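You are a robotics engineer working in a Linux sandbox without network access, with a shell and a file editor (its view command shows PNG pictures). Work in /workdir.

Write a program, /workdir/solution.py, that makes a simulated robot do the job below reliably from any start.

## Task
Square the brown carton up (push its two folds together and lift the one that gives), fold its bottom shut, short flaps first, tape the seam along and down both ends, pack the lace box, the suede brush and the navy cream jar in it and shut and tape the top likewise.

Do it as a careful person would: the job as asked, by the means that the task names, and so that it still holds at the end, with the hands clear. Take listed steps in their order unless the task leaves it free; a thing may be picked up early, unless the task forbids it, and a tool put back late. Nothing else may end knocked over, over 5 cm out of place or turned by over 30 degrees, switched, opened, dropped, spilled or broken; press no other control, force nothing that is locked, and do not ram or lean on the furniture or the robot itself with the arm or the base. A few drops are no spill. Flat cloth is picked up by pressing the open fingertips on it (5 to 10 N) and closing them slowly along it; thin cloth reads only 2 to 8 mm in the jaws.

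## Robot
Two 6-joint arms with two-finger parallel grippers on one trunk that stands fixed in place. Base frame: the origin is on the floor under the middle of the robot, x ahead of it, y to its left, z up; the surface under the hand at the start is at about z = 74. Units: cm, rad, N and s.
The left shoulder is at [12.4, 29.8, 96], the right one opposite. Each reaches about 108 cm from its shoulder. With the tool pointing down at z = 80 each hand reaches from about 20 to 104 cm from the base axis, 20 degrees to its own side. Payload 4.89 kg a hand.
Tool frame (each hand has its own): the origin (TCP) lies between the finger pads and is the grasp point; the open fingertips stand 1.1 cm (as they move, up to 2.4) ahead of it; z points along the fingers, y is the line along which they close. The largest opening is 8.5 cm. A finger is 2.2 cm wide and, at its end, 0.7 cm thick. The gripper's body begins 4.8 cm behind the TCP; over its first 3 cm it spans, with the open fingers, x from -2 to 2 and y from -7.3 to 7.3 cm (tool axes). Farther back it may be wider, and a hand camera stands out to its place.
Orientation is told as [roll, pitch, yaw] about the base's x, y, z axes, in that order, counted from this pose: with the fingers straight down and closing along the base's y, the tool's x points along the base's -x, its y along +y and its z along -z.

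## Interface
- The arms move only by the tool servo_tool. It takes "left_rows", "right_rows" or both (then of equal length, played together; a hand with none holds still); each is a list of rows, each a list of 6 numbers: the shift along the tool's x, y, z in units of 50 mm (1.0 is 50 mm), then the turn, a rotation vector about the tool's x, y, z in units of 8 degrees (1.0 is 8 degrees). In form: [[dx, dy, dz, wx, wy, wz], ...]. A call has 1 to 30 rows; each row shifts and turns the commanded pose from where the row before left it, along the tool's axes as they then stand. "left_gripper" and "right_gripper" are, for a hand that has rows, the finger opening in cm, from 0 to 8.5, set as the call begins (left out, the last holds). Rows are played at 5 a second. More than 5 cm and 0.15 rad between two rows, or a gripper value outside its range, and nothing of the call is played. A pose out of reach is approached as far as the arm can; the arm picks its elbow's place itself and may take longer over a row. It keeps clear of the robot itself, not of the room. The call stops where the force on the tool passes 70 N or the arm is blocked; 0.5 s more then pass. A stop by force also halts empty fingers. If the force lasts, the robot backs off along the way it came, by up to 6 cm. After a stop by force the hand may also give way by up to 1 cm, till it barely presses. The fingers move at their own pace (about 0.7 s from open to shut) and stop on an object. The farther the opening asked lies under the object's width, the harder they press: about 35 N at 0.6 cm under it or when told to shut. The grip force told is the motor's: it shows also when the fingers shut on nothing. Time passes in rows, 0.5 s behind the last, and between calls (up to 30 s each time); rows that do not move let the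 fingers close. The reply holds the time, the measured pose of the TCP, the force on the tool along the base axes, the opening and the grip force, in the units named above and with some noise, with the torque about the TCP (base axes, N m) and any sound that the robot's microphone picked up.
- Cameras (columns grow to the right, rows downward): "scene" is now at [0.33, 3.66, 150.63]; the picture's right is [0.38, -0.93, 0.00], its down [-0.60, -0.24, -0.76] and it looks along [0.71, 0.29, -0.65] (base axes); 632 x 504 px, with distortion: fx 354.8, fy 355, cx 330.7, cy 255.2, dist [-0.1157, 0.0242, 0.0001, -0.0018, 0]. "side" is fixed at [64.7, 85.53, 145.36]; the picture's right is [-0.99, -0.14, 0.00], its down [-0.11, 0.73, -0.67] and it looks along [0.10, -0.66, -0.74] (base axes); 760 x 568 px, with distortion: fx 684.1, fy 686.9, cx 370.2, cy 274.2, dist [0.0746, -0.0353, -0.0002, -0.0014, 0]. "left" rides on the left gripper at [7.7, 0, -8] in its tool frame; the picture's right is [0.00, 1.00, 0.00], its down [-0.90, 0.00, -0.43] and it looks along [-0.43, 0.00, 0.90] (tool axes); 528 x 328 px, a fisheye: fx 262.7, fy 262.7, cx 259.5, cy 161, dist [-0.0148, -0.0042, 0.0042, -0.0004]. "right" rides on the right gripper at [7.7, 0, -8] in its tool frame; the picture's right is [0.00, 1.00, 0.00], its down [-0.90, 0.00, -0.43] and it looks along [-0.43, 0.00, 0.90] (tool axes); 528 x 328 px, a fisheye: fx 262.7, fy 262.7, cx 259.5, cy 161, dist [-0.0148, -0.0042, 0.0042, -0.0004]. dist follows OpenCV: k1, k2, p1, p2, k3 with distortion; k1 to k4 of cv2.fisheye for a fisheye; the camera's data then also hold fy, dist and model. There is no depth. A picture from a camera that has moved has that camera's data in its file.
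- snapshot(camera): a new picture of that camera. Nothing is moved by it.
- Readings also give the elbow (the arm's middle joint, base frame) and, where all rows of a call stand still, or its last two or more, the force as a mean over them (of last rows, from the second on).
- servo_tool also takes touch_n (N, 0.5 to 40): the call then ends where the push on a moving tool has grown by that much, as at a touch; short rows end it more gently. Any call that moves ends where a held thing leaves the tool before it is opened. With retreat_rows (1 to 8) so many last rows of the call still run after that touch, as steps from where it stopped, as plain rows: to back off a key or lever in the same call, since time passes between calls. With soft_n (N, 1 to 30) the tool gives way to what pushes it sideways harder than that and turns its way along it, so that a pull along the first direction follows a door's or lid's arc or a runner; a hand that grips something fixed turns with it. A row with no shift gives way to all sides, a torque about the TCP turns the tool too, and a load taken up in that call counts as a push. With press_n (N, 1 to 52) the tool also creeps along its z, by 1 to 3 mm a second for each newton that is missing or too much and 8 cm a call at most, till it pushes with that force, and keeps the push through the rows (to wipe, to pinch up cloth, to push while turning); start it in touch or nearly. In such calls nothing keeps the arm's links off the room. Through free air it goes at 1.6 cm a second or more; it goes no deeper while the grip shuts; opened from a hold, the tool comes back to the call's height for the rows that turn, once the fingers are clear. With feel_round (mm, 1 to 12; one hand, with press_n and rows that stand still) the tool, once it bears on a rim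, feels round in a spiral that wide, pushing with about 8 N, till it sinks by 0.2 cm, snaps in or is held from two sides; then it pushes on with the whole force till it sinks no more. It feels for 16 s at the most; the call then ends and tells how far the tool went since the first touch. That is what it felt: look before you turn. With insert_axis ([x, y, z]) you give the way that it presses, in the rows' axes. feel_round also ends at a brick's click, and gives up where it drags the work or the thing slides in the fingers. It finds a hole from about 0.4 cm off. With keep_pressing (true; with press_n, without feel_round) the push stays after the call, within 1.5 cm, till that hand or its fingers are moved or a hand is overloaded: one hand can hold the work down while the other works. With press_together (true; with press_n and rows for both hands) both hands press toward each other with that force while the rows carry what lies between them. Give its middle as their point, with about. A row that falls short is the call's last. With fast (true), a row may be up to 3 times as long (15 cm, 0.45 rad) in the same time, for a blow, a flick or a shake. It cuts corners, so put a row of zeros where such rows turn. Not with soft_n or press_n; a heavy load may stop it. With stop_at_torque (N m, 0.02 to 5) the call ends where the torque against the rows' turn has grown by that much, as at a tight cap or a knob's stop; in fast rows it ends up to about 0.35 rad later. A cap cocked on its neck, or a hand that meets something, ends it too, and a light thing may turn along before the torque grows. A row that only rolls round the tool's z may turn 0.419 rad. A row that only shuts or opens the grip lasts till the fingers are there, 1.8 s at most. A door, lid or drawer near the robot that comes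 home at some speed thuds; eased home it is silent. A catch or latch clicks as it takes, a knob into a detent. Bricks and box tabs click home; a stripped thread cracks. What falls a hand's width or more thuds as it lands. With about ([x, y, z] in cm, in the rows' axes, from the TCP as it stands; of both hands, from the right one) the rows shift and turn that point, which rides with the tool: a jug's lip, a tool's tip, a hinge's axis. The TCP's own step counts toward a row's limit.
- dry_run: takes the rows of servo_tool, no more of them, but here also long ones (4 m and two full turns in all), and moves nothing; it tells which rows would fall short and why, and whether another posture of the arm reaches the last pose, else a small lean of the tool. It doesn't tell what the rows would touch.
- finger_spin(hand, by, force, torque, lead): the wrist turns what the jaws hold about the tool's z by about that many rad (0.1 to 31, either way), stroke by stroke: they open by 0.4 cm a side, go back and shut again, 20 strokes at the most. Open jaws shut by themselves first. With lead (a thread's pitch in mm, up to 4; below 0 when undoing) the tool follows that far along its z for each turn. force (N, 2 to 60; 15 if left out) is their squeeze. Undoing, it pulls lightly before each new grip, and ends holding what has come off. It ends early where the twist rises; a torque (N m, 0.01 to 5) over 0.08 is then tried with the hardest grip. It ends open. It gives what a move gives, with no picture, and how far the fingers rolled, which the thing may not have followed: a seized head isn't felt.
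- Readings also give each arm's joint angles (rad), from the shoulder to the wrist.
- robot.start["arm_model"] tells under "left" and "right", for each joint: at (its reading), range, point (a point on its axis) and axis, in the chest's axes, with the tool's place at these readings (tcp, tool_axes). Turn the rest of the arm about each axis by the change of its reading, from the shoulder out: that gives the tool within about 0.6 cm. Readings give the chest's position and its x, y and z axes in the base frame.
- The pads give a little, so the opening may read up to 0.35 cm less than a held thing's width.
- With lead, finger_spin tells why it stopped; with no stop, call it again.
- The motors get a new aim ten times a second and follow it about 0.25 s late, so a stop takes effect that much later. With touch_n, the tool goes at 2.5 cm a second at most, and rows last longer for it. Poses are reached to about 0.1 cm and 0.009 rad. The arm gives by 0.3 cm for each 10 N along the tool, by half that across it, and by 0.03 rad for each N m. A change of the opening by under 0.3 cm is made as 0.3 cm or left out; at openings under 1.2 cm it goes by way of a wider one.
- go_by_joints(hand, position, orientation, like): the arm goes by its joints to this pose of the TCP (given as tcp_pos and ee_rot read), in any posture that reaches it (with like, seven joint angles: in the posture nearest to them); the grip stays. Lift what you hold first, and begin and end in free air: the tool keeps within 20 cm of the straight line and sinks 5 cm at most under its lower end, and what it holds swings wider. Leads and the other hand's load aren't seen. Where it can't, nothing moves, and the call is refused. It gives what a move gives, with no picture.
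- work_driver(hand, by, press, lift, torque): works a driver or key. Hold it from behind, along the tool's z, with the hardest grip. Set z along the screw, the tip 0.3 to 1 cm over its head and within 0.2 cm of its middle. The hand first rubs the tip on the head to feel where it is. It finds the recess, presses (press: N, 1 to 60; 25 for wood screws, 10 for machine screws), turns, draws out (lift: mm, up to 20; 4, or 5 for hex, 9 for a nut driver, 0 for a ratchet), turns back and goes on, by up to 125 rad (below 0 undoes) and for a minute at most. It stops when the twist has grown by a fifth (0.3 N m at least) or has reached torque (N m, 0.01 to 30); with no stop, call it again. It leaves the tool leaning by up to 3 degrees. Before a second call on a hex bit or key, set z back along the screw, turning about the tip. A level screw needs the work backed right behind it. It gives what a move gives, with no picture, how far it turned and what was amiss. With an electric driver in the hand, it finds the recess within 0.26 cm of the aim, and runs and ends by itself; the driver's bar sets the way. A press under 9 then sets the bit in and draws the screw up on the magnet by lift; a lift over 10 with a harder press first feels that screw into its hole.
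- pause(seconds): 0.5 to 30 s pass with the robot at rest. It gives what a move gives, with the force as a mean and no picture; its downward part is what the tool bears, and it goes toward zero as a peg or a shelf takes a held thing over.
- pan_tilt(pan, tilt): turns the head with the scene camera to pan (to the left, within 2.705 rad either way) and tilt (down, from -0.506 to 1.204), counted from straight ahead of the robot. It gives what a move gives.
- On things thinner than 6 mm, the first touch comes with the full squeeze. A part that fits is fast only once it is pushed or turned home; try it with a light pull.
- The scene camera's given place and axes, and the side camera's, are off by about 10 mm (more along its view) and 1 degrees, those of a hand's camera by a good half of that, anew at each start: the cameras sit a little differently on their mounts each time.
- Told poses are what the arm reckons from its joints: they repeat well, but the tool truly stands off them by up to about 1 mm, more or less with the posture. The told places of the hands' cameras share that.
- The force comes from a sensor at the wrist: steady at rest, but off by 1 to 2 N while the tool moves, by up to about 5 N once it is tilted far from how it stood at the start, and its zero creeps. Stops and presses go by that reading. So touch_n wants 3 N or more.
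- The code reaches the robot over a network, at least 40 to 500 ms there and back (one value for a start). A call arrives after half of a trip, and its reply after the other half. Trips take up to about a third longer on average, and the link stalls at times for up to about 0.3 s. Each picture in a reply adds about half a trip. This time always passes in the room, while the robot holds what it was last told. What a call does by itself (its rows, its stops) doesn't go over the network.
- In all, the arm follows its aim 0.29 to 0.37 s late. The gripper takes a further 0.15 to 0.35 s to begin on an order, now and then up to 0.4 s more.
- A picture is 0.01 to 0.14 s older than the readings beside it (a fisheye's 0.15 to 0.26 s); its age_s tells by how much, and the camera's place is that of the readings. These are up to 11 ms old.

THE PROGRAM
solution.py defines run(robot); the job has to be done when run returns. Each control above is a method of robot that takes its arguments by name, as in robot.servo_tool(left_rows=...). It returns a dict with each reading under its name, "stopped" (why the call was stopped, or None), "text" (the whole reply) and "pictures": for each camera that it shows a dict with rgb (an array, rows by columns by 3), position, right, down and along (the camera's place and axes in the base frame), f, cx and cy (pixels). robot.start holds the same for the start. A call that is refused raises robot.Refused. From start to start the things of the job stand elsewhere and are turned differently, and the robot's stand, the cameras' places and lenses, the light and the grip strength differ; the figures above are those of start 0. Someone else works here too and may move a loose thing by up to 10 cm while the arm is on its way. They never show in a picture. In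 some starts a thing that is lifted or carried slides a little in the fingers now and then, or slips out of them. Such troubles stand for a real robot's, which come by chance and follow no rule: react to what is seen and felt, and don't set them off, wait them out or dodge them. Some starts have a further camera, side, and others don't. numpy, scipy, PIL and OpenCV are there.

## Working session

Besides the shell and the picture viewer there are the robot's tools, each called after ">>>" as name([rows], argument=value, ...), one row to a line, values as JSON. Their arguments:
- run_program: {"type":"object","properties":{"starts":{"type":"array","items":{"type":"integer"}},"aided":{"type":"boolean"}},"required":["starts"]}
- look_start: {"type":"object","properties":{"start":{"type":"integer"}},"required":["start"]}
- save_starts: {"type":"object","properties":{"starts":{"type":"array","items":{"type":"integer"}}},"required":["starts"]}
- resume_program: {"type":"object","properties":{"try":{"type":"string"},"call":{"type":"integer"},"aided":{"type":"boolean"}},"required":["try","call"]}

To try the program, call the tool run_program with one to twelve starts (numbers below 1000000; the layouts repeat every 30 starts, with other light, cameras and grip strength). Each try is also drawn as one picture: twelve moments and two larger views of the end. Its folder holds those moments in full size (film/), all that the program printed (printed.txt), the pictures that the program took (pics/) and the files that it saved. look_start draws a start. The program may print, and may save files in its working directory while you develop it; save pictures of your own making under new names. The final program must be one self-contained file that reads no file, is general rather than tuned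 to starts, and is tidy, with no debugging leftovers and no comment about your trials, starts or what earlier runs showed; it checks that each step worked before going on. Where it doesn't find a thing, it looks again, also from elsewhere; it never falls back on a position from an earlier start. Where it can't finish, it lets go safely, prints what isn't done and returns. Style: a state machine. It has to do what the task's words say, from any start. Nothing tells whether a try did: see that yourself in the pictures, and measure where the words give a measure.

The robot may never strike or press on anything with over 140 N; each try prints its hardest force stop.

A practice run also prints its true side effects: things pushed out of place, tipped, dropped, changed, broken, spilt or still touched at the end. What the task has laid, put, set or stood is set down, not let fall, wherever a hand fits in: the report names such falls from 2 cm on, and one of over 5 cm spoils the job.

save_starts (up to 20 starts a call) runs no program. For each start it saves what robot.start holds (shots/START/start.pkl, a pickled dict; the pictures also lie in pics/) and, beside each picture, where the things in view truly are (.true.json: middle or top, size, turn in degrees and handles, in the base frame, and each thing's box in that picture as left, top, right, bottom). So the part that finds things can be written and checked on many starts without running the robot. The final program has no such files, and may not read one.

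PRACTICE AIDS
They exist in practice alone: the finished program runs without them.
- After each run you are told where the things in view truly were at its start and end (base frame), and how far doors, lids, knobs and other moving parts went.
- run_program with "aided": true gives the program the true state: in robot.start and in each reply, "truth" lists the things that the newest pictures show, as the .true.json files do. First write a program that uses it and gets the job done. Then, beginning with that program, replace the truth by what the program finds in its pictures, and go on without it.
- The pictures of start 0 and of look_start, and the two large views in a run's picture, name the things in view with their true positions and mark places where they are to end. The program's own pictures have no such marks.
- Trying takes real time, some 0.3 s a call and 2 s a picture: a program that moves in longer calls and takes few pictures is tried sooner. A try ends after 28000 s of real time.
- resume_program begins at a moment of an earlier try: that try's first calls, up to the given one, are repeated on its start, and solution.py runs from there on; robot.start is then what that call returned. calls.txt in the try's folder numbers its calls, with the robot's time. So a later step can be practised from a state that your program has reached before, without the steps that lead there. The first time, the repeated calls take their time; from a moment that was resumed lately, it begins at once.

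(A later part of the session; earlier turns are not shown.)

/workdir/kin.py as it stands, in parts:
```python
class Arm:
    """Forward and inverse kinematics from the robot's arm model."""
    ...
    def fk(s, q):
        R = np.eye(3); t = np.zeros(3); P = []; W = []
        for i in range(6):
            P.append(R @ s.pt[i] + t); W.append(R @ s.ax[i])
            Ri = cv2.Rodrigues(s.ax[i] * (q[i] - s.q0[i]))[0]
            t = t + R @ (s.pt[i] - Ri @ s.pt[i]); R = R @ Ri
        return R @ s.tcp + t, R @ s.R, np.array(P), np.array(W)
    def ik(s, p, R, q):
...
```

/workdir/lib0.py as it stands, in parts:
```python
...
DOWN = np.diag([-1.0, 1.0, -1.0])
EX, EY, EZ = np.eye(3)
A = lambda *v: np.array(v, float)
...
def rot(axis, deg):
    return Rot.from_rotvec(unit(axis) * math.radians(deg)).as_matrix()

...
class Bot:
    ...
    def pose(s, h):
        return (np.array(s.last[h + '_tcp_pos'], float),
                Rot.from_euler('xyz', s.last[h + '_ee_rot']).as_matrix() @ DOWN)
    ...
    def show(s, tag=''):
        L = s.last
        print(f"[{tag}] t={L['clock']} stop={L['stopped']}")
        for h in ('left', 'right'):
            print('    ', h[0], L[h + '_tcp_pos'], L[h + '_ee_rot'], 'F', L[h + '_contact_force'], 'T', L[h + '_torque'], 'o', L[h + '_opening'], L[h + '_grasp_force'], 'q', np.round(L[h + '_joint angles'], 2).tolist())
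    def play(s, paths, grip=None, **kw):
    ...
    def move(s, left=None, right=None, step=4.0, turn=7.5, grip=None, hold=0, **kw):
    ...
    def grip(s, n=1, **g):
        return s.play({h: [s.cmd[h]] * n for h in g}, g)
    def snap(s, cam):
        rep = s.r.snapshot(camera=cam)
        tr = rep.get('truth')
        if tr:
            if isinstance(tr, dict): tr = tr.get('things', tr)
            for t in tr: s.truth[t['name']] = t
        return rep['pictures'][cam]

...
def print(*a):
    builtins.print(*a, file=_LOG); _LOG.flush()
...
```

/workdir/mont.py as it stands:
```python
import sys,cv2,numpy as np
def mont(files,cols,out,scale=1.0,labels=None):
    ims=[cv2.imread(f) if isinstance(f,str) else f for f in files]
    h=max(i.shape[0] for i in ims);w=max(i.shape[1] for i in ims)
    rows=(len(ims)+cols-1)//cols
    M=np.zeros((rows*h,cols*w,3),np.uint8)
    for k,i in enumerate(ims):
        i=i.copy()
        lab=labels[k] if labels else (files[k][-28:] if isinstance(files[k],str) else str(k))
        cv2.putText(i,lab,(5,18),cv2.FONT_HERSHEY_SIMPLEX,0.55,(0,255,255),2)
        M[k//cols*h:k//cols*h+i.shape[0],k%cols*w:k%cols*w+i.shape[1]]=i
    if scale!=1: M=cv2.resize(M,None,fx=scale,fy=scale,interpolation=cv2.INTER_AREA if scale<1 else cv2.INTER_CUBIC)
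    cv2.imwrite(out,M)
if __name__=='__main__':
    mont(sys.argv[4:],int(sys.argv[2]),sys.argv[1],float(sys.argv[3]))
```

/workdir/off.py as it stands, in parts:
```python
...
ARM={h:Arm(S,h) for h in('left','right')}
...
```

```bash
cd /workdir; cat > v.py <<'E'
# usage: v.py cam cols scale [x0 y0 x1 y1] [sel=a:b or i,j,k] [run=dir]
import sys,glob,cv2,os
from mont import mont
a=[x for x in sys.argv[1:] if '=' not in x]; o=dict(x.split('=') for x in sys.argv[1:] if '=' in x)
run=sorted(glob.glob('/workdir/runs/%s*'%o.get('run','')))[-1]
fs=sorted(glob.glob(f'{run}/pics/*_{a[0]}.png')) if a[0]!='film' else sorted(glob.glob(f'{run}/film/*'))
fs=[f for f in fs if '/000_' not in f or 'all' in o or a[0]=='film']
if 'sel' in o:
    s=o['sel']
    fs=fs[slice(*[int(x) if x else None for x in s.split(':')])] if ':' in s else [fs[int(i)] for i in s.split(',')]
ims=[cv2.imread(f) for f in fs]
if len(a)>3:
    x0,y0,x1,y1=map(int,a[3:7]); ims=[i[y0:y1,x0:x1] for i in ims]
sc=float(a[2]); ims=[cv2.resize(i,None,fx=sc,fy=sc,interpolation=cv2.INTER_AREA if sc<1 else cv2.INTER_CUBIC) for i in ims]
mont(ims,int(a[1]),'/workdir/tmp/%s.png'%o.get('out','m1'),1,[os.path.basename(f)[:-4] for f in fs]); print(run,len(fs))
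E
grep -v -E '^(left_|right_|chest|head|clock)' runs/005_start3/log.txt | cut -c1-170; python3 v.py side 4 0.8 100 0 600 500
```

```text
[pre] t=15.9 stop=None
     l [85.99, 29.2, 100.87] [1.581, 1.051, -1.56] F [-2.7, -4.5, -5.1] T [0.2, -0.1, 0.62] o 2.16 40.8 q [-0.01, 0.89, 0.0, 1.64, 4.1, 1.56, -2.62]
     r [72.01, 11.0, 82.03] [-0.003, -0.613, 0.782] F [-2.4, -1.0, -0.1] T [0.19, -0.24, -0.12] o 0.0 33.2 q [0.47, 0.88, 0.0, 1.45, 2.92, 1.4, -0.26]
[hold] t=19.9 stop=stopped in row 7 (right hand): the force on the tool changed by as much as was asked; the commanded pose now lies on the row's line, as far along as th
     l [85.97, 29.2, 100.94] [1.581, 1.048, -1.56] F [-2.6, -5.0, -4.7] T [0.2, -0.06, 0.7] o 2.16 40.4 q [-0.01, 0.89, 0.0, 1.64, 4.1, 1.56, -2.62]
     r [72.01, 11.02, 77.42] [-0.004, -0.613, 0.784] F [-2.4, -0.4, 1.7] T [0.16, -0.24, -0.13] o 0.0 30.7 q [0.47, 0.96, 0.0, 1.44, 2.99, 1.4, -0.26]
touch 24.1 [86.06, 29.14, 95.43] F [-2.7, -5.2, -3.8] T [0.12, -0.02, 0.69] 2.2 stopped in row 16 (left hand): the force on the tool changed by as much as was asked; the 
left joints allow a turn about the tool's z of: [0.349, -5.585]
stopped in row 16 (left hand): the force on the tool changed by as much as was asked; the commanded pose now lies on the row's line, as far along as the tool got
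z 76.54361653047573
23 26.8 [85.95, 30.18, 95.49] F [-2.1, -5.3, -1.7] T [-0.04, -0.05, 0.71] 2.2 None []
24 28.7 [85.98, 31.15, 95.53] F [-2.7, -5.1, -1.2] T [-0.05, -0.02, 0.73] 2.2 None []
26 30.8 [85.92, 33.17, 95.52] F [-1.9, -5.5, 1.8] T [-0.4, -0.08, 0.7] 2.16 None []
30 33.4 [85.9, 37.12, 95.58] F [-2.6, -6.2, 1.9] T [-0.42, 0.02, 0.73] 2.2 None []
34 35.9 [85.91, 41.19, 95.57] F [-2.0, -5.6, -0.4] T [-0.2, -0.14, 0.75] 2.2 None []
up 39.8 [85.94, 45.13, 98.51] F [-2.4, -5.2, -5.4] T [0.21, -0.15, 0.72] 2.2 None []
0 43.0 [85.93, 36.23, 103.65] F [-2.5, -4.9, -5.3] T [0.08, -0.11, 0.68] 2.16 None []
-15 44.2 [86.0, 35.39, 103.47] F [-3.0, -4.9, -4.7] T [0.08, -0.04, 0.68] 2.16 None []
-25 45.5 [85.99, 34.49, 103.31] F [-3.0, -5.6, -5.1] T [0.07, -0.08, 0.79] 2.16 None []
-35 47.4 [85.93, 33.59, 103.2] F [-2.5, -4.6, -4.9] T [0.07, -0.06, 0.63] 2.16 None []
-45 48.8 [85.95, 32.79, 103.0] F [-2.2, -5.0, -4.8] T [0.05, -0.03, 0.71] 2.16 None []
-55 50.1 [85.94, 31.92, 102.85] F [-2.8, -5.2, -5.0] T [0.05, -0.07, 0.71] 2.16 None []
pull 53.4 [86.01, 35.71, 100.39] F [-2.5, -4.8, -5.0] T [0.07, -0.08, 0.68] 2.16 None []
/workdir/runs/005_start3 7
```

View /workdir/tmp/m1.png

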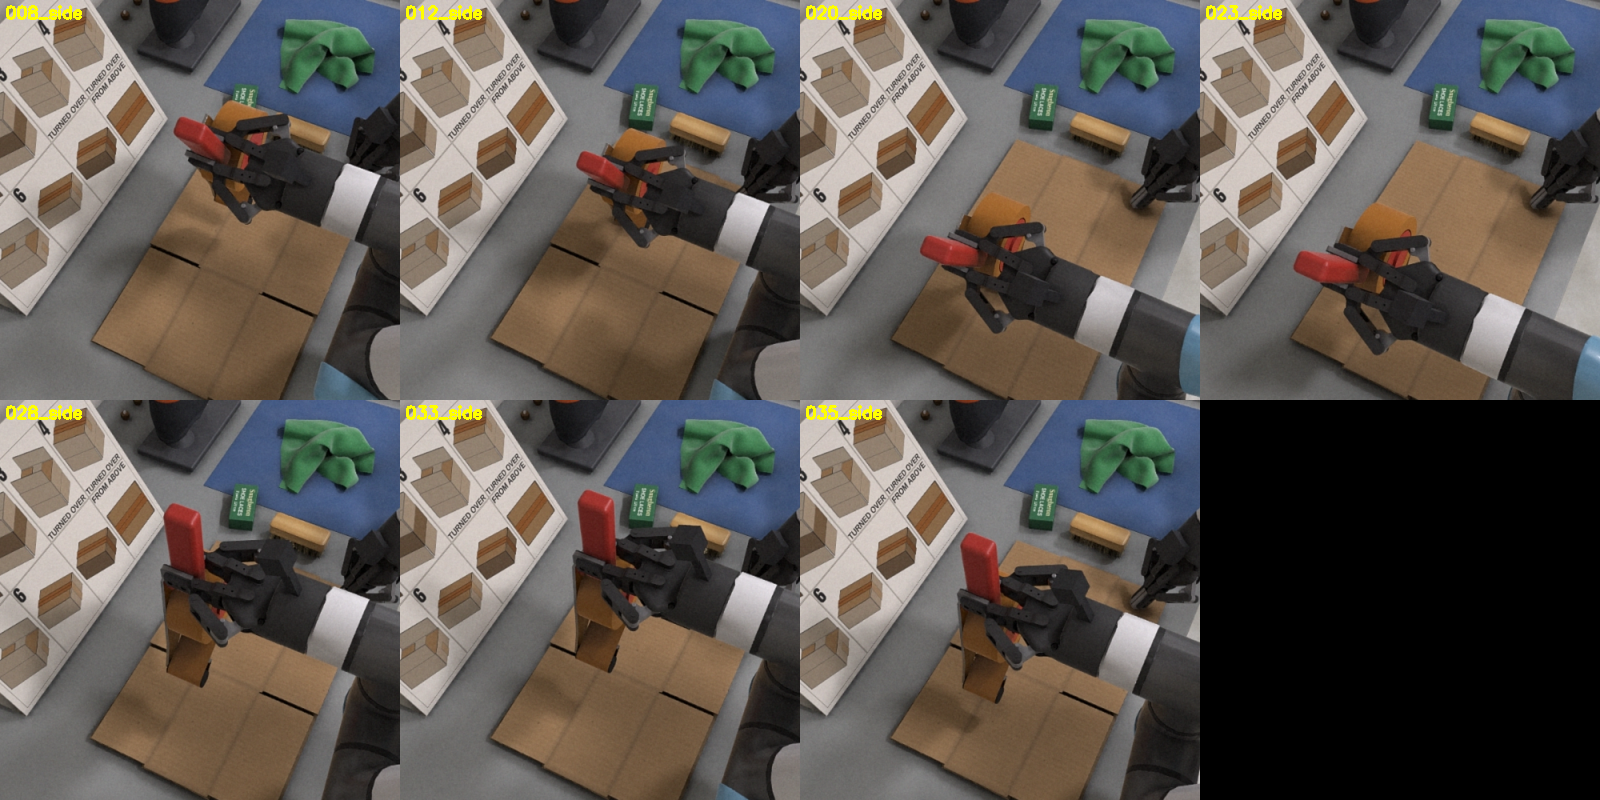

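```bash
cd /workdir; cat > e1.py <<'E'
TAU=45; GX=-8.5
RL=A(14.15-GX,-3.25,0)
GT=rot(EY,-TAU)@DOWN
def gunpose(P,beta,u=EY):
    g=-EZ*math.cos(math.radians(beta))-u*math.sin(math.radians(beta)); n=np.cross(EZ,u)
    Gf=np.column_stack([g,np.cross(n,g),n])
    return (np.asarray(P)-Gf@RL, Gf@GT)
def roller(b):
    p,R=b.cmd['left']; return p+R@GT.T@RL
def one(b,tag,h='left'):
    L=b.last; print(tag,L['clock'],L[h+'_tcp_pos'],'F',L[h+'_contact_force'],'T',L[h+'_torque'],L[h+'_opening'],(L['stopped'] or '')[:40],[l for l in L['text'].split('\n') if 'sound' in l or 'heard' in l])
def run(robot):
    b = Bot(robot)
    G=rot(EZ,10); c=A(87.2,57.4,76.9)
    hp=c+G@A(GX,-1.8,0)
    R=G@GT
    b.move(left=[(A(70,50,100),R),(hp+A(0,0,8),R)],grip={'left':6})
    b.move(left=(hp,R),step=2); one(b,'at')
    b.grip(left=0); one(b,'g'); b.snap('left')
    b.move(left=(hp+A(0,0,25),R),step=3); one(b,'l'); b.snap('left')
    RR=rot(EZ,45)@rot(EY,-35)@DOWN
    b.move(left=gunpose(A(82,16,82),0),right=(A(72,11,82),RR),grip={'right':0},hold=3); b.show('pre'); b.snap('left')
    b.move(right=(A(72,11,76.4),RR),step=1,hold=3); one(b,'hold','right')
    for be in (0,45):
        y0=16 if be==0 else 28
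        b.move(left=gunpose(A(82,y0,80),be),hold=3); one(b,'above')
        for z in (76.5,76.1,75.7):
            b.move(left=gunpose(A(82,y0,z),be),step=1,hold=5); one(b,z)
        for y in (2,5,10):
            b.move(left=gunpose(A(82,y0+y,z),be),step=1,hold=3); one(b,y)
        b.snap('left')
        b.move(left=gunpose(A(82,y0+12,z+3),be),step=1,hold=3); one(b,'up'); b.snap('left');b.snap('side')
    for be in (0,-15,-25,-35,-45,-55):
        b.move(left=gunpose(A(82,42,z+8),be),step=2,hold=3); one(b,be)
        if be in(-25,-55): b.snap('left')
    b.move(left=gunpose(A(82,46,z+10),-55),step=1,hold=3); one(b,'pull');b.snap('side');b.snap('left')
E
cat lib0.py e1.py > solution.py
```

```text
(no output)
```

>>> run_program(starts=[3])

```text
start 3: the program ran to its end; ended at 83 s after 42 calls; force stops 0; side effects: carton back bottom is still touched; tape gun is still touched; picture: runs/006_start3/film.png
truly, at the start (base frame, cm): brown carton middle [82.3, 36.0, 74.2], turned -90.0 degrees; lace box middle [94.8, -1.2, 75.4], turned 107.0 degrees; brown carton inside top [77.9, 36.0, 82.8], turned -90.0 degrees; suede brush middle [83.3, 1.3, 76.0], turned -2.0 degrees; navy cream jar middle [70.8, -0.4, 76.1], turned 89.0 degrees; brown carton left bottom flap middle [73.3, 39.5, 74.9], turned to 0.0 degrees (shut 90.0, open 0.0); brown carton front bottom flap middle [72.9, 36.0, 74.2], turned to 0.0 degrees (shut 90.0, open 0.0); brown carton left wall middle [82.3, 39.5, 74.9], turned to 2.0 degrees (shut 90.0, open 0.0); brown carton back bottom flap middle [72.9, 19.0, 75.2], turned to 0.0 degrees (shut 90.0, open 0.0); brown carton right bottom flap middle [73.3, 15.5, 74.5], turned to -0.0 degrees (shut 90.0, open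 0.0); red tape gun middle [87.2, 57.4, 76.9], turned 10.0 degrees; brown carton left top flap middle [91.3, 39.5, 74.9], turned to 0.0 degrees (shut 90.0, open 0.0); brown carton back wall middle [82.3, 19.0, 75.2], turned to 178.0 degrees (shut 90.0, open 0.0)
truly, at the end (base frame, cm): brown carton middle [82.3, 35.9, 74.6], turned -90.0 degrees; lace box middle [94.8, -1.2, 75.4], turned 107.0 degrees; brown carton inside top [77.9, 35.7, 83.2], turned -90.0 degrees; suede brush middle [83.3, 1.3, 76.0], turned -2.0 degrees; navy cream jar middle [70.8, -0.4, 76.1], turned 89.0 degrees; brown carton right bottom flap middle [73.3, 15.5, 74.2], turned to 0.0 degrees (shut 90.0, open 0.0); brown carton back bottom flap middle [72.9, 19.0, 75.0], turned to 0.3 degrees (shut 90.0, open 0.0); red tape gun middle [85.0, 36.7, 92.6], turned 81.0 degrees; brown carton right wall middle [82.3, 15.4, 74.2], turned to 2.0 degrees (shut 90.0, open 0.0); brown carton back wall middle [82.3, 18.9, 75.0], turned to 178.0 degrees (shut 90.0, open 0.0); brown carton right top flap middle [91.3, 15.4, 74.2], turned to -0.0 degrees (shut 90.0, open 0.0); brown carton back top flap middle [91.7, 18.9, 75.0], turned to 0.0 degrees (shut 90.0, open 0.0); brown carton left wall middle [82.3, 39.4, 75.4], turned to 2.0 degrees (shut 90.0, open 0.0); brown carton front top flap middle [91.7, 35.9, 74.6], turned to -0.0 degrees (shut 90.0, open 0.0); brown carton left top flap middle [91.3, 39.4, 75.4], turned to 0.0 degrees (shut 90.0, open 0.0); brown carton front bottom flap middle [73.0, 36.0, 74.6], turned to -0.0 degrees (shut 90.0, open 0.0)
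truly, parts that move: brown carton left bottom flap turns from 90 (shut) to 0 (open) degrees: 0 at the start, 0 to 0 on the way, 0 at the end; brown carton front bottom flap turns from 90 (shut) to 0 (open) degrees: 0 at the start, 0 to 0 on the way, -0 at the end; brown carton left wall turns from 90 (shut) to 0 (open) degrees: 2 at the start, 2 to 2 on the way, 2 at the end; brown carton back bottom flap turns from 90 (shut) to 0 (open) degrees: 0 at the start, 0 to 0.3 on the way, 0.3 at the end; brown carton right bottom flap turns from 90 (shut) to 0 (open) degrees: -0 at the start, -0 to -0 on the way, 0 at the end; brown carton left top flap turns from 90 (shut) to 0 (open) degrees: 0 at the start, 0 to 0 on the way, 0 at the end; brown carton back wall turns from 90 (shut) to 0 (open) degrees: 178 at the start, 178 to 178 on the way, 178 at the end; brown carton front top flap turns from 90 (shut) to 0 (open) degrees: 0 at the start, 0 to 0 on the way, -0 at the end
```

```bash
cd /workdir; python3 v.py left 4 0.8; cut -c1-170 $(ls -d runs/* | tail -1)/log.txt
```

```text
/workdir/runs/006_start3 10
at 5.2 [79.15, 54.16, 76.92] F [-0.3, -2.1, 0.4] T [0.18, 0.02, 0.21] 6.05  []
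g 7.1 [79.14, 54.16, 76.92] F [-0.4, -1.9, 0.9] T [0.15, 0.08, 0.18] 2.2  []
l 10.9 [79.11, 54.18, 101.86] F [-0.2, -2.0, -4.0] T [0.01, 0.44, 0.18] 2.2  []
[pre] t=17.2 stop=None
     l [81.9, 15.86, 104.36] [-0.227, 0.749, 2.817] F [-0.2, -1.3, -4.4] T [0.12, -0.03, 0.11] o 2.2 40.6 q [0.21, 0.52, 0.0, 1.53, 2.82, 1.72, 3.06]
     r [71.39, 10.3, 83.08] [0.009, -0.585, 0.749] F [-2.4, -0.6, 0.2] T [0.12, -0.24, -0.14] o 0.0 25.3 q [0.47, 0.84, 0.0, 1.47, 2.88, 1.41, -0.24]
hold 20.7 [71.19, 10.2, 77.46] F [-2.1, -0.7, 0.4] T [0.16, -0.24, -0.13] 0.0  []
above 22.6 [81.84, 16.24, 102.35] F [-0.4, -2.1, -3.5] T [0.23, 0.0, 0.21] 2.2  []
76.5 25.4 [81.85, 16.8, 98.95] F [-0.4, -1.5, -3.8] T [0.15, -0.02, 0.13] 2.2  []
76.1 27.7 [81.88, 16.92, 98.52] F [-0.5, -1.8, -4.0] T [0.17, -0.05, 0.17] 2.2  []
75.7 30.0 [81.86, 16.87, 98.29] F [-0.5, -2.7, 1.9] T [0.38, -0.19, 0.15] 2.2  []
2 32.1 [82.19, 18.85, 98.45] F [-0.9, -2.1, -4.1] T [0.25, -0.14, 0.18] 2.2  []
5 34.4 [82.64, 21.82, 98.94] F [0.0, -1.5, -4.5] T [0.13, -0.05, 0.13] 2.2  []
10 37.1 [83.49, 26.69, 99.71] F [-0.6, -2.1, -4.2] T [0.2, -0.06, 0.19] 2.2  []
up 40.2 [83.85, 28.11, 103.04] F [-0.5, -1.8, -4.5] T [0.18, -0.09, 0.15] 2.2  []
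above 44.6 [86.58, 45.16, 102.71] F [-1.9, -0.5, -5.7] T [0.26, -0.33, 0.13] 2.2  []
76.5 47.4 [86.57, 45.71, 99.27] F [-0.8, -0.5, -5.2] T [0.32, -0.21, 0.08] 2.2  []
76.1 49.8 [86.64, 45.73, 98.85] F [-1.1, -0.4, -5.2] T [0.3, -0.24, 0.09] 2.2  []
75.7 52.2 [86.58, 45.81, 98.47] F [-1.2, -0.7, -5.5] T [0.33, -0.27, 0.12] 2.2  []
2 54.3 [86.96, 47.81, 98.83] F [-1.2, -0.5, -5.2] T [0.32, -0.24, 0.07] 2.2  []
5 56.7 [87.41, 50.7, 99.22] F [-1.3, -1.0, -5.7] T [0.31, -0.32, 0.12] 2.2  []
10 59.4 [88.26, 55.57, 100.04] F [-1.4, -1.4, -5.8] T [0.35, -0.33, 0.19] 2.2  []
up 62.4 [88.52, 57.01, 103.38] F [-1.5, -0.8, -5.6] T [0.3, -0.29, 0.13] 2.2  []
0 67.3 [86.08, 40.96, 110.22] F [-0.3, -1.4, -4.3] T [0.13, -0.06, 0.13] 2.2  []
-15 69.7 [85.13, 35.66, 107.65] F [-0.4, -2.4, -3.8] T [0.08, 0.03, 0.23] 2.2  []
-25 71.7 [84.54, 32.53, 105.24] F [-1.0, -2.9, -3.4] T [-0.01, 0.04, 0.28] 2.2  []
-35 74.4 [84.06, 29.84, 102.32] F [-0.5, -3.9, -3.3] T [-0.05, 0.12, 0.43] 2.2  []
-45 76.5 [83.6, 27.79, 98.96] F [-1.2, -4.1, -3.3] T [-0.19, 0.1, 0.4] 2.2  []
-55 78.6 [83.29, 26.29, 95.26] F [-1.4, -4.6, -3.7] T [-0.23, 0.08, 0.45] 2.2  []
pull 81.9 [83.9, 29.86, 97.87] F [-1.2, -5.3, -3.9] T [-0.2, 0.05, 0.52] 2.2  []
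```

View /workdir/tmp/m1.png

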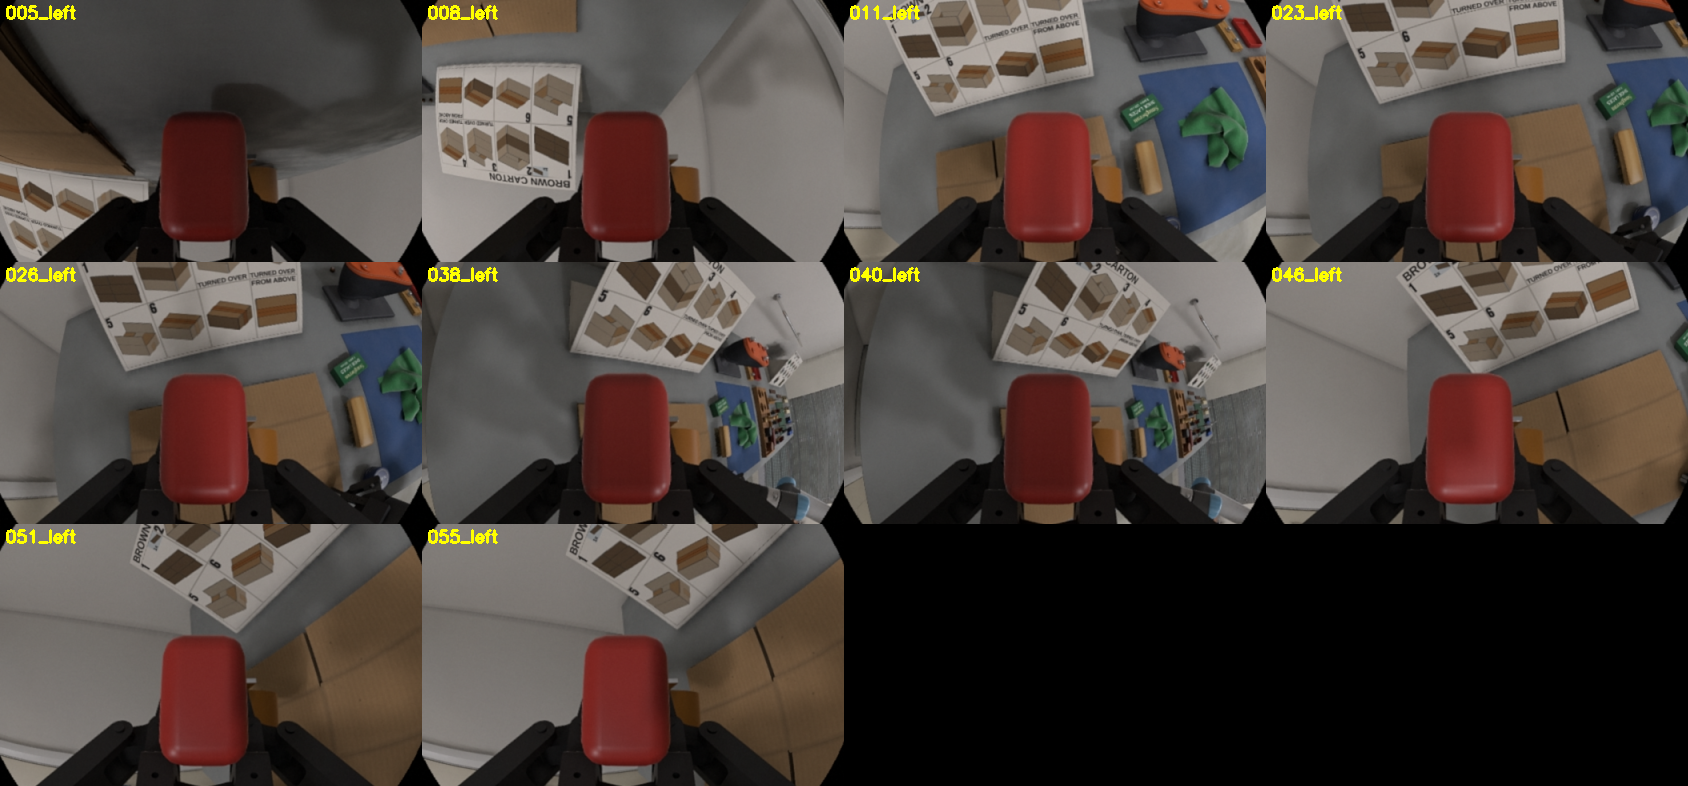

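```bash
cd /workdir; cat >> lib0.py <<'E'

STD=('clock','left_','right_','chest','head pan','left joints','right joints')
def extra(rep): return [l[:260] for l in rep['text'].split('\n') if not l.startswith(STD) and l.strip()]
def one(b,tag,h='left'):
    L=b.last
    for hh in ([h] if h!='both' else ['left','right']):
        print(tag,hh[0],L['clock'],L[hh+'_tcp_pos'],'F',L[hh+'_contact_force'],'T',L[hh+'_torque'],L[hh+'_opening'],'dev',b.pose(hh)[0]-b.cmd[hh][0],*(extra(L) if hh==h or hh=='right' else []))
def joints(b,h): return np.array(b.last[h+'_joint angles'])[[0,1,3,4,5,6]]
def jpath(b,h,q1,step=4.0,turn=7.5):
    arm=Arm(b.r.start,h); q0=joints(b,h)
    for n in range(2,400):
        P=[arm.fk(q0+(q1-q0)*k/n)[:2] for k in range(n+1)]
        if all(np.linalg.norm(a[0]-c[0])<step and np.degrees(Rot.from_matrix(a[1].T@c[1]).magnitude())<turn for a,c in zip(P,P[1:])): return P[1:]
def jmove(b,h,pose,seed,**kw):
    q,e=Arm(b.r.start,h).ik(pose[0],pose[1],seed)
    if e>0.3: print('IK ERR',h,pose[0],e,q)
    b.play({h:jpath(b,h,q)},**kw)
    return b.move(**{h:pose})
def tr(b,*names):
    for n,t in b.truth.items():
        if any(k in n for k in names):
            print('   ',n.replace('brown carton','bc'),{k:v for k,v in t.items() if k in('centre','top','yaw','tilt','now','axis','pivot')})
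E
cat > e1.py <<'E'
TAU=45; GX=-8.5
RL=A(14.15-GX,-3.25,0)
GT=rot(EY,-TAU)@DOWN@rot(EZ,180)
def gunpose(P,beta,u=EY):
    g=-EZ*math.cos(math.radians(beta))-u*math.sin(math.radians(beta)); n=np.cross(EZ,u)
    Gf=np.column_stack([g,np.cross(n,g),n])
    return (np.asarray(P)-Gf@RL, Gf@GT)
def roller(b):
    p,R=b.cmd['left']; return p+R@GT.T@RL
def run(robot):
    b = Bot(robot)
    G=rot(EZ,10); c=A(87.2,57.4,76.9)
    hp=c+G@A(GX,-1.8,0)
    R=G@GT
    jmove(b,'left',(hp+A(0,0,14),R),A(-.3,.5,1.8,3,1.7,2.7),grip={'left':6}); b.show('above')
    b.move(left=(hp,R),step=2); one(b,'at')
    b.grip(left=0); one(b,'g'); b.snap('left')
    b.move(left=(hp+A(0,0,25),R),step=3); one(b,'l'); b.snap('left')
    RR=rot(EZ,45)@rot(EY,-35)@DOWN
    jmove(b,'left',gunpose(A(82,20,86),0),A(.1,.5,1.5,2.8,1.57,0)); b.show('pre')
    b.move(right=(A(72,11,82),RR),grip={'right':0},hold=3); b.show('pre'); b.snap('left')
    b.move(right=(A(72,11,76.4),RR),step=1,hold=3); one(b,'hold','right')
    for be in (10,45):
        y0=18 if be==10 else 30
        b.move(left=gunpose(A(82,y0,80),be),hold=3); one(b,'above')
        for z in (76.5,76.1,75.7):
            b.move(left=gunpose(A(82,y0,z),be),step=1,hold=5); one(b,z)
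        for y in (2,5,10):
            b.move(left=gunpose(A(82,y0+y,z),be),step=1,hold=3); one(b,y)
        b.snap('left')
        b.move(left=gunpose(A(82,y0+12,z+3),be),step=1,hold=3); one(b,'up'); b.snap('left');b.snap('side')
    for be in (0,-15,-25,-35,-45,-55):
        b.move(left=gunpose(A(82,42,z+8),be),step=2,hold=3); one(b,be)
        if be in(-25,-55): b.snap('left')
    b.move(left=gunpose(A(82,46,z+10),-55),step=1,hold=3); one(b,'pull');b.snap('side');b.snap('left')
E
cat lib0.py kin.py cam.py e1.py > solution.py
python3 - <<'E'
exec(open('off.py').read()); exec(open('e1.py').read())
import builtins; print=builtins.print
G=rot(EZ,10); c=A(87.2,57.4,76.9);hp=c+G@A(GX,-1.8,0)
print(ARM['left'].ik(hp,G@GT,A(-.3,.5,1.8,3,1.7,2.7)))
for be in (-55,0,45): print(ARM['left'].ik(*gunpose(A(82,30,80),be),A(.1,.5,1.5,2.8,1.57,0)))
E
```

```text
(array([-0.4 ,  0.88,  1.85,  3.51,  1.41,  2.98]), np.float64(0.003739765030685894))
(array([ 0.49,  1.01,  1.25,  2.98,  2.57, -0.34]), np.float64(0.01212378249574874))
(array([0.03, 0.47, 1.67, 2.93, 1.59, 0.02]), np.float64(0.004739676199295496))
(array([-0.45,  0.58,  1.77,  3.04,  0.71,  0.22]), np.float64(0.0010306409327613762))
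```

>>> run_program(starts=[3])

```text
start 3: the program ran to its end; ended at 95 s after 45 calls; force stops 0; side effects: carton back bottom is still touched; tape gun is still touched; picture: runs/007_start3/film.png
truly, at the start (base frame, cm): brown carton middle [82.3, 36.0, 74.2], turned -90.0 degrees; lace box middle [94.8, -1.2, 75.4], turned 107.0 degrees; brown carton inside top [77.9, 36.0, 82.8], turned -90.0 degrees; suede brush middle [83.3, 1.3, 76.0], turned -2.0 degrees; navy cream jar middle [70.8, -0.4, 76.1], turned 89.0 degrees; brown carton left bottom flap middle [73.3, 39.5, 74.9], turned to 0.0 degrees (shut 90.0, open 0.0); brown carton front bottom flap middle [72.9, 36.0, 74.2], turned to 0.0 degrees (shut 90.0, open 0.0); brown carton left wall middle [82.3, 39.5, 74.9], turned to 2.0 degrees (shut 90.0, open 0.0); brown carton back bottom flap middle [72.9, 19.0, 75.2], turned to 0.0 degrees (shut 90.0, open 0.0); brown carton right bottom flap middle [73.3, 15.5, 74.5], turned to -0.0 degrees (shut 90.0, open 0.0); red tape gun middle [87.2, 57.4, 76.9], turned 10.0 degrees; brown carton left top flap middle [91.3, 39.5, 74.9], turned to 0.0 degrees (shut 90.0, open 0.0); brown carton back wall middle [82.3, 19.0, 75.2], turned to 178.0 degrees (shut 90.0, open 0.0)
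truly, at the end (base frame, cm): brown carton middle [82.3, 36.0, 74.6], turned -90.0 degrees; lace box middle [94.8, -1.2, 75.4], turned 107.0 degrees; brown carton inside top [77.9, 35.7, 83.3], turned -90.0 degrees; suede brush middle [83.3, 1.3, 76.0], turned -2.0 degrees; navy cream jar middle [70.8, -0.4, 76.1], turned 89.0 degrees; brown carton right bottom flap middle [73.3, 15.5, 74.2], turned to -0.0 degrees (shut 90.0, open 0.0); brown carton back bottom flap middle [73.0, 19.0, 74.9], turned to 0.4 degrees (shut 90.0, open 0.0); red tape gun middle [82.1, 31.7, 89.6], turned 90.0 degrees; brown carton right wall middle [82.3, 15.5, 74.2], turned to 2.0 degrees (shut 90.0, open 0.0); brown carton back wall middle [82.3, 19.0, 75.0], turned to 178.0 degrees (shut 90.0, open 0.0); brown carton right top flap middle [91.3, 15.5, 74.2], turned to 0.0 degrees (shut 90.0, open 0.0); brown carton back top flap middle [91.7, 19.0, 75.0], turned to 0.0 degrees (shut 90.0, open 0.0); brown carton left wall middle [82.3, 39.5, 75.4], turned to 2.0 degrees (shut 90.0, open 0.0); brown carton front bottom flap middle [73.0, 36.0, 74.6], turned to -0.0 degrees (shut 90.0, open 0.0); brown carton front top flap middle [91.7, 36.0, 74.6], turned to -0.0 degrees (shut 90.0, open 0.0); brown carton left bottom flap middle [73.4, 39.5, 75.4], turned to 0.0 degrees (shut 90.0, open 0.0)
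truly, parts that move: brown carton left bottom flap turns from 90 (shut) to 0 (open) degrees: 0 at the start, 0 to 0 on the way, 0 at the end; brown carton front bottom flap turns from 90 (shut) to 0 (open) degrees: 0 at the start, 0 to 0 on the way, -0 at the end; brown carton left wall turns from 90 (shut) to 0 (open) degrees: 2 at the start, 2 to 2 on the way, 2 at the end; brown carton back bottom flap turns from 90 (shut) to 0 (open) degrees: 0 at the start, 0 to 0.4 on the way, 0.4 at the end; brown carton right bottom flap turns from 90 (shut) to 0 (open) degrees: -0 at the start, -0 to -0 on the way, -0 at the end; brown carton left top flap turns from 90 (shut) to 0 (open) degrees: 0 at the start, 0 to 0 on the way, 0 at the end; brown carton back wall turns from 90 (shut) to 0 (open) degrees: 178 at the start, 178 to 178 on the way, 178 at the end; brown carton front top flap turns from 90 (shut) to 0 (open) degrees: 0 at the start, 0 to 0 on the way, -0 at the end
```

```bash
cd /workdir; python3 v.py left 4 0.8; cut -c1-250 $(ls -d runs/* | tail -1)/log.txt
```

```text
/workdir/runs/007_start3 10
[above] t=7.7 stop=None
     l [79.08, 54.16, 90.87] [-0.002, 0.789, -2.971] F [-0.3, -2.1, 0.6] T [0.17, 0.02, 0.21] o 6.05 0.0 q [-0.4, 0.59, 0.0, 1.87, 3.24, 1.41, 2.98]
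     r [55.88, -4.95, 107.64] [0.0, 0.0, -0.003] F [-0.2, -0.2, -0.1] T [0.03, -0.02, 0.01] o 8.53 0.0 q [0.42, 0.28, 0.0, 1.42, 1.7, 1.57, 0.43]
at l 10.2 [79.13, 54.15, 76.89] F [-0.4, -1.8, 0.7] T [0.15, 0.04, 0.18] 6.05 dev [-0.01 -0.   -0.01]
g l 12.1 [79.12, 54.14, 76.91] F [-0.9, -3.0, 1.8] T [0.32, -0.25, 0.1] 2.2 dev [-0.02 -0.01  0.01]
l l 15.6 [79.11, 54.18, 101.83] F [-0.6, -1.9, -3.9] T [0.01, 0.4, 0.17] 2.2 dev [-0.03  0.03 -0.07]
[pre] t=23.8 stop=None
     l [82.01, 16.73, 108.53] [-0.004, -0.782, 0.004] F [-0.3, -1.0, -4.2] T [0.16, -0.01, 0.07] o 2.2 41.1 q [0.19, 0.47, 0.0, 1.49, 2.74, 1.7, 0.14]
     r [55.9, -4.94, 107.63] [0.0, 0.0, -0.003] F [-0.1, -0.1, -0.2] T [0.01, -0.01, 0.0] o 8.53 0.0 q [0.42, 0.28, 0.0, 1.42, 1.7, 1.57, 0.43]
[pre] t=27.2 stop=None
     l [82.05, 16.75, 108.59] [-0.004, -0.782, 0.004] F [-0.3, -1.4, -4.1] T [0.2, -0.03, 0.1] o 2.2 41.1 q [0.19, 0.47, 0.0, 1.49, 2.74, 1.7, 0.14]
     r [71.97, 10.98, 82.0] [-0.004, -0.609, 0.788] F [-2.2, -0.9, -0.1] T [0.17, -0.23, -0.11] o 0.0 33.0 q [0.47, 0.88, 0.0, 1.45, 2.91, 1.39, -0.27]
hold r 30.8 [72.02, 10.97, 77.4] F [-4.0, -2.3, 16.2] T [0.2, -0.25, -0.12] 0.0 dev [ 0.02 -0.03  1.  ]
above l 32.9 [82.0, 18.75, 102.87] F [-0.8, -1.6, -4.3] T [0.31, -0.1, 0.16] 2.2 dev [ 0.    0.02 -0.  ]
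76.5 l 35.8 [81.96, 18.72, 99.33] F [-0.6, -1.6, -4.4] T [0.31, -0.08, 0.17] 2.2 dev [-0.04 -0.01 -0.04]
76.1 l 38.1 [81.96, 18.74, 99.18] F [-0.1, -1.6, 2.8] T [0.27, -0.01, 0.16] 2.2 dev [-0.04  0.01  0.21]
75.7 l 40.4 [81.92, 18.75, 99.17] F [-0.6, -1.1, 10.0] T [0.25, -0.01, 0.12] 2.2 dev [-0.08  0.02  0.6 ]
2 l 42.5 [81.94, 20.62, 99.21] F [-0.9, -4.0, 11.0] T [-0.34, 0.07, 0.2] 2.2 dev [-0.06 -0.11  0.64]
5 l 44.7 [81.94, 23.63, 99.31] F [-0.8, -4.0, 11.8] T [-0.39, 0.02, 0.18] 2.2 dev [-0.06 -0.1   0.74]
10 l 47.4 [81.88, 28.51, 99.46] F [-0.6, -4.5, 15.5] T [-0.66, 0.06, 0.16] 2.2 dev [-0.12 -0.22  0.89]
up l 50.6 [82.0, 30.71, 101.5] F [-0.5, -1.5, -4.7] T [0.28, -0.1, 0.12] 2.2 dev [ 0.   -0.02 -0.07]
above l 54.6 [81.99, 43.66, 98.22] F [-1.3, -0.7, -5.3] T [0.38, -0.21, 0.11] 2.2 dev [-0.01 -0.06 -0.09]
76.5 l 57.5 [81.93, 43.67, 94.86] F [-1.4, -0.9, -0.8] T [-0.12, -0.25, 0.26] 2.2 dev [-0.07 -0.05  0.05]
76.1 l 59.8 [81.9, 43.7, 94.57] F [-1.5, -1.2, 2.7] T [-0.68, -0.21, 0.2] 2.2 dev [-0.1  -0.02  0.16]
75.7 l 62.0 [81.93, 43.72, 94.3] F [-1.8, -0.2, 6.4] T [-1.18, -0.21, 0.16] 2.2 dev [-0.07  0.    0.29]
2 l 64.1 [81.91, 45.58, 94.26] F [-1.7, -3.0, 3.9] T [-1.33, -0.28, 0.19] 2.2 dev [-0.09 -0.14  0.25]
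5 l 66.5 [81.84, 48.67, 94.25] F [-1.8, -2.5, 4.1] T [-1.28, -0.31, 0.21] 2.2 dev [-0.16 -0.05  0.24]
10 l 69.3 [81.88, 53.71, 94.27] F [-1.5, -2.7, 3.8] T [-1.25, -0.32, 0.19] 2.2 dev [-0.12 -0.01  0.26]
up l 72.5 [81.92, 55.69, 96.9] F [-1.2, -1.3, -5.8] T [0.35, -0.24, 0.18] 2.2 dev [-0.08 -0.03 -0.11]
0 l 77.5 [81.97, 38.73, 106.28] F [-0.5, -1.7, -4.5] T [0.23, -0.06, 0.15] 2.2 dev [-0.03 -0.02 -0.07]
-15 l 79.8 [81.97, 32.97, 104.69] F [-0.1, -2.4, -4.1] T [0.16, 0.04, 0.23] 2.2 dev [-0.03 -0.03 -0.05]
-25 l 82.9 [81.99, 29.54, 102.74] F [-0.9, -2.8, -3.6] T [0.07, 0.0, 0.26] 2.2 dev [-0.01  0.06 -0.11]
-35 l 85.6 [82.03, 26.34, 100.27] F [-0.6, -3.3, -3.7] T [0.02, 0.03, 0.32] 2.2 dev [ 0.03 -0.01 -0.12]
-45 l 87.7 [81.99, 23.75, 97.3] F [-0.7, -3.7, -3.2] T [-0.1, 0.11, 0.37] 2.2 dev [-0.01  0.06 -0.12]
-55 l 90.1 [81.98, 21.68, 93.91] F [-0.6, -4.5, -3.1] T [-0.19, 0.11, 0.45] 2.2 dev [-0.02  0.1  -0.12]
pull l 93.4 [82.08, 25.65, 95.95] F [-1.1, -5.4, -3.3] T [-0.15, 0.04, 0.47] 2.2 dev [ 0.08  0.07 -0.08]
```

View /workdir/tmp/m1.png

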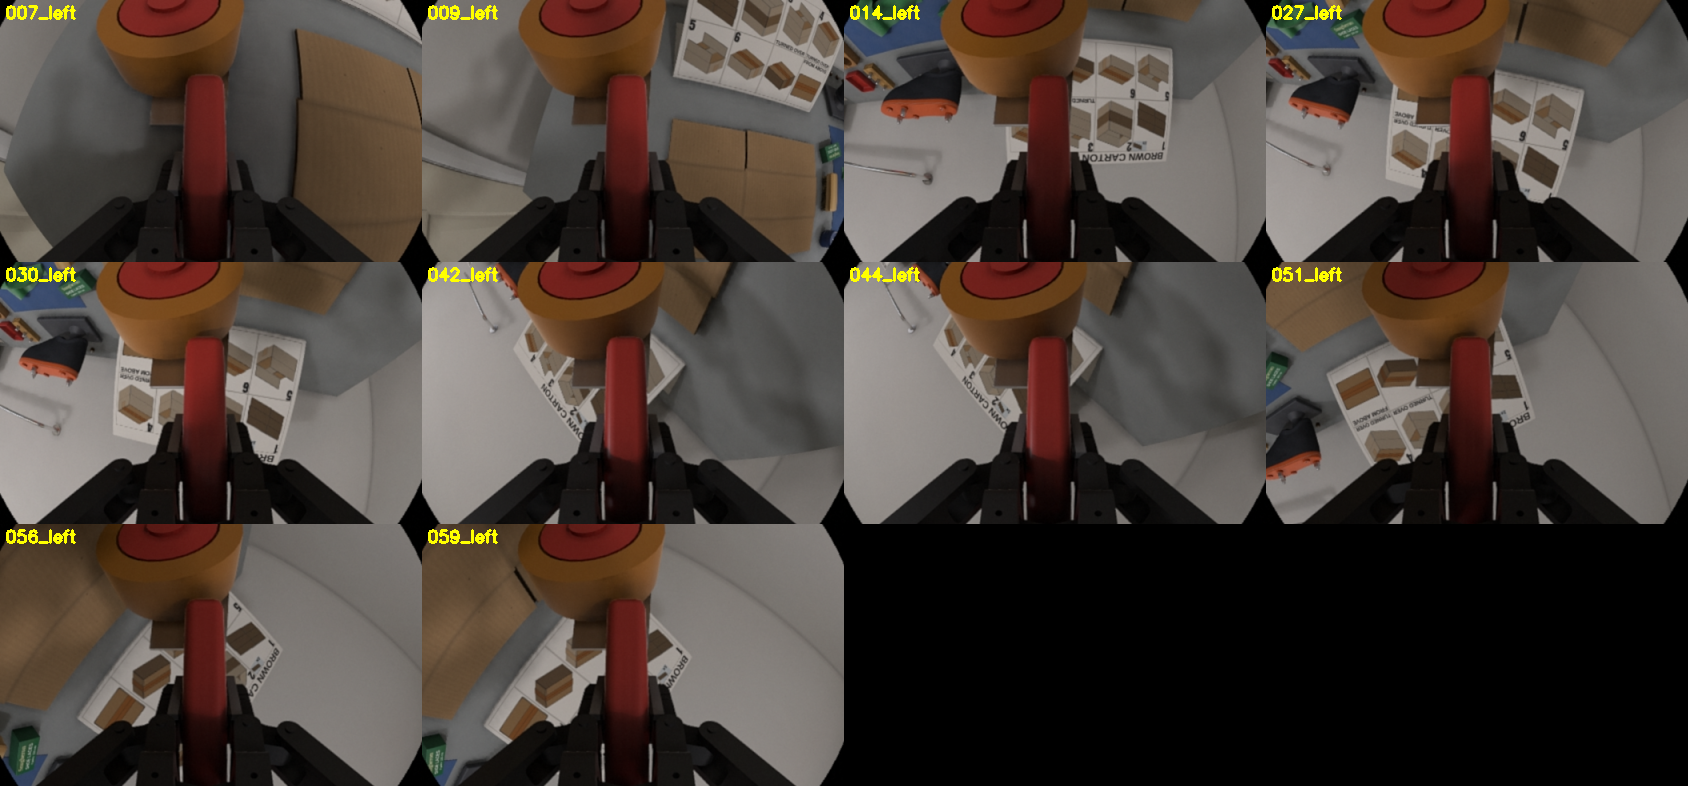

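```bash
cd /workdir; python3 v.py side 3 1 120 100 620 560
```

```text
/workdir/runs/007_start3 3
```

View /workdir/tmp/m1.png

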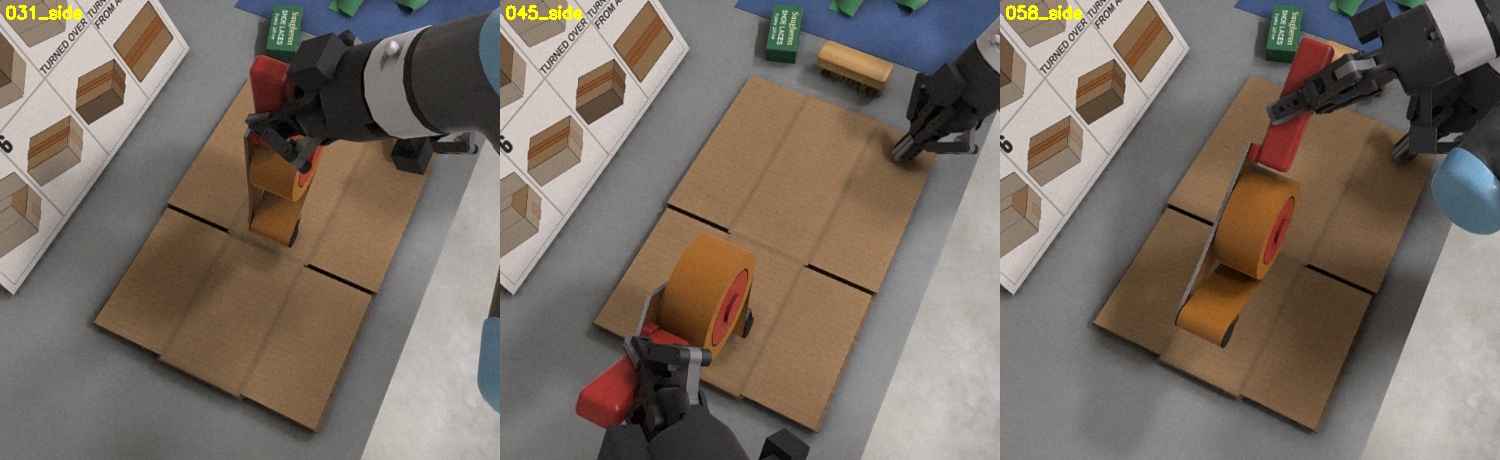

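```bash
cd /workdir
cat > e2.py <<'E'
def tipdown(tip,R,open_=8.5,side=0,ahead=1.1):
    # TCP so that the inner tip edge of finger `side` is at tip
    return (np.asarray(tip)-R@A(0,side*open_/2,ahead),R)
def run(robot):
    b = Bot(robot)
    X=82.3
    RLh=rot(EZ,-90)@DOWN
    t=25
    RRh=rot(EX,t)@DOWN
    tipB=A(X,5.8,74.5)
    b.move(left=[(A(X,49.8,95),RLh),(A(X,49.8,78),RLh)],right=[tipdown(tipB+A(0,0,15),RRh,side=-1),tipdown(tipB+A(0,0,3),RRh,side=-1)],grip={'left':6,'right':8.5}); b.show('pre')
    b.move(left=(A(X,49.8,76.0),RLh),right=tipdown(tipB,RRh,side=-1),step=1,hold=3); one(b,'down','both')
    b.snap('side')
    for y in (6.6,7.2,7.6,8.0,8.4):
        b.move(right=tipdown(A(X,y,74.5),RRh,side=-1),step=1,hold=3); one(b,y,'both')
    b.snap('side'); tr(b,'wall')
    for th in (5,10,20,30,45,60,75,90,100,110):
        r=15.6; a=math.radians(th)
        R=rot(EX,t+th*0.25)@DOWN
        b.move(right=tipdown(A(X,24-r*math.cos(a),74.5+r*math.sin(a)),R,side=-1),step=1,hold=3); one(b,th,'both')
        if th in(10,30,60,90,110): b.snap('side'); tr(b,'right wall','back wall'); print(b.truth.get('brown carton'))
    p,R=b.cmd['right']
    b.move(right=(p+A(0,-14,4),R),step=1.5,hold=5); b.snap('side'); tr(b,'wall')
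    robot.pause(seconds=10); b.snap('side'); tr(b,'wall')
E
cat lib0.py kin.py cam.py e2.py > solution.py
```

```text
(no output)
```

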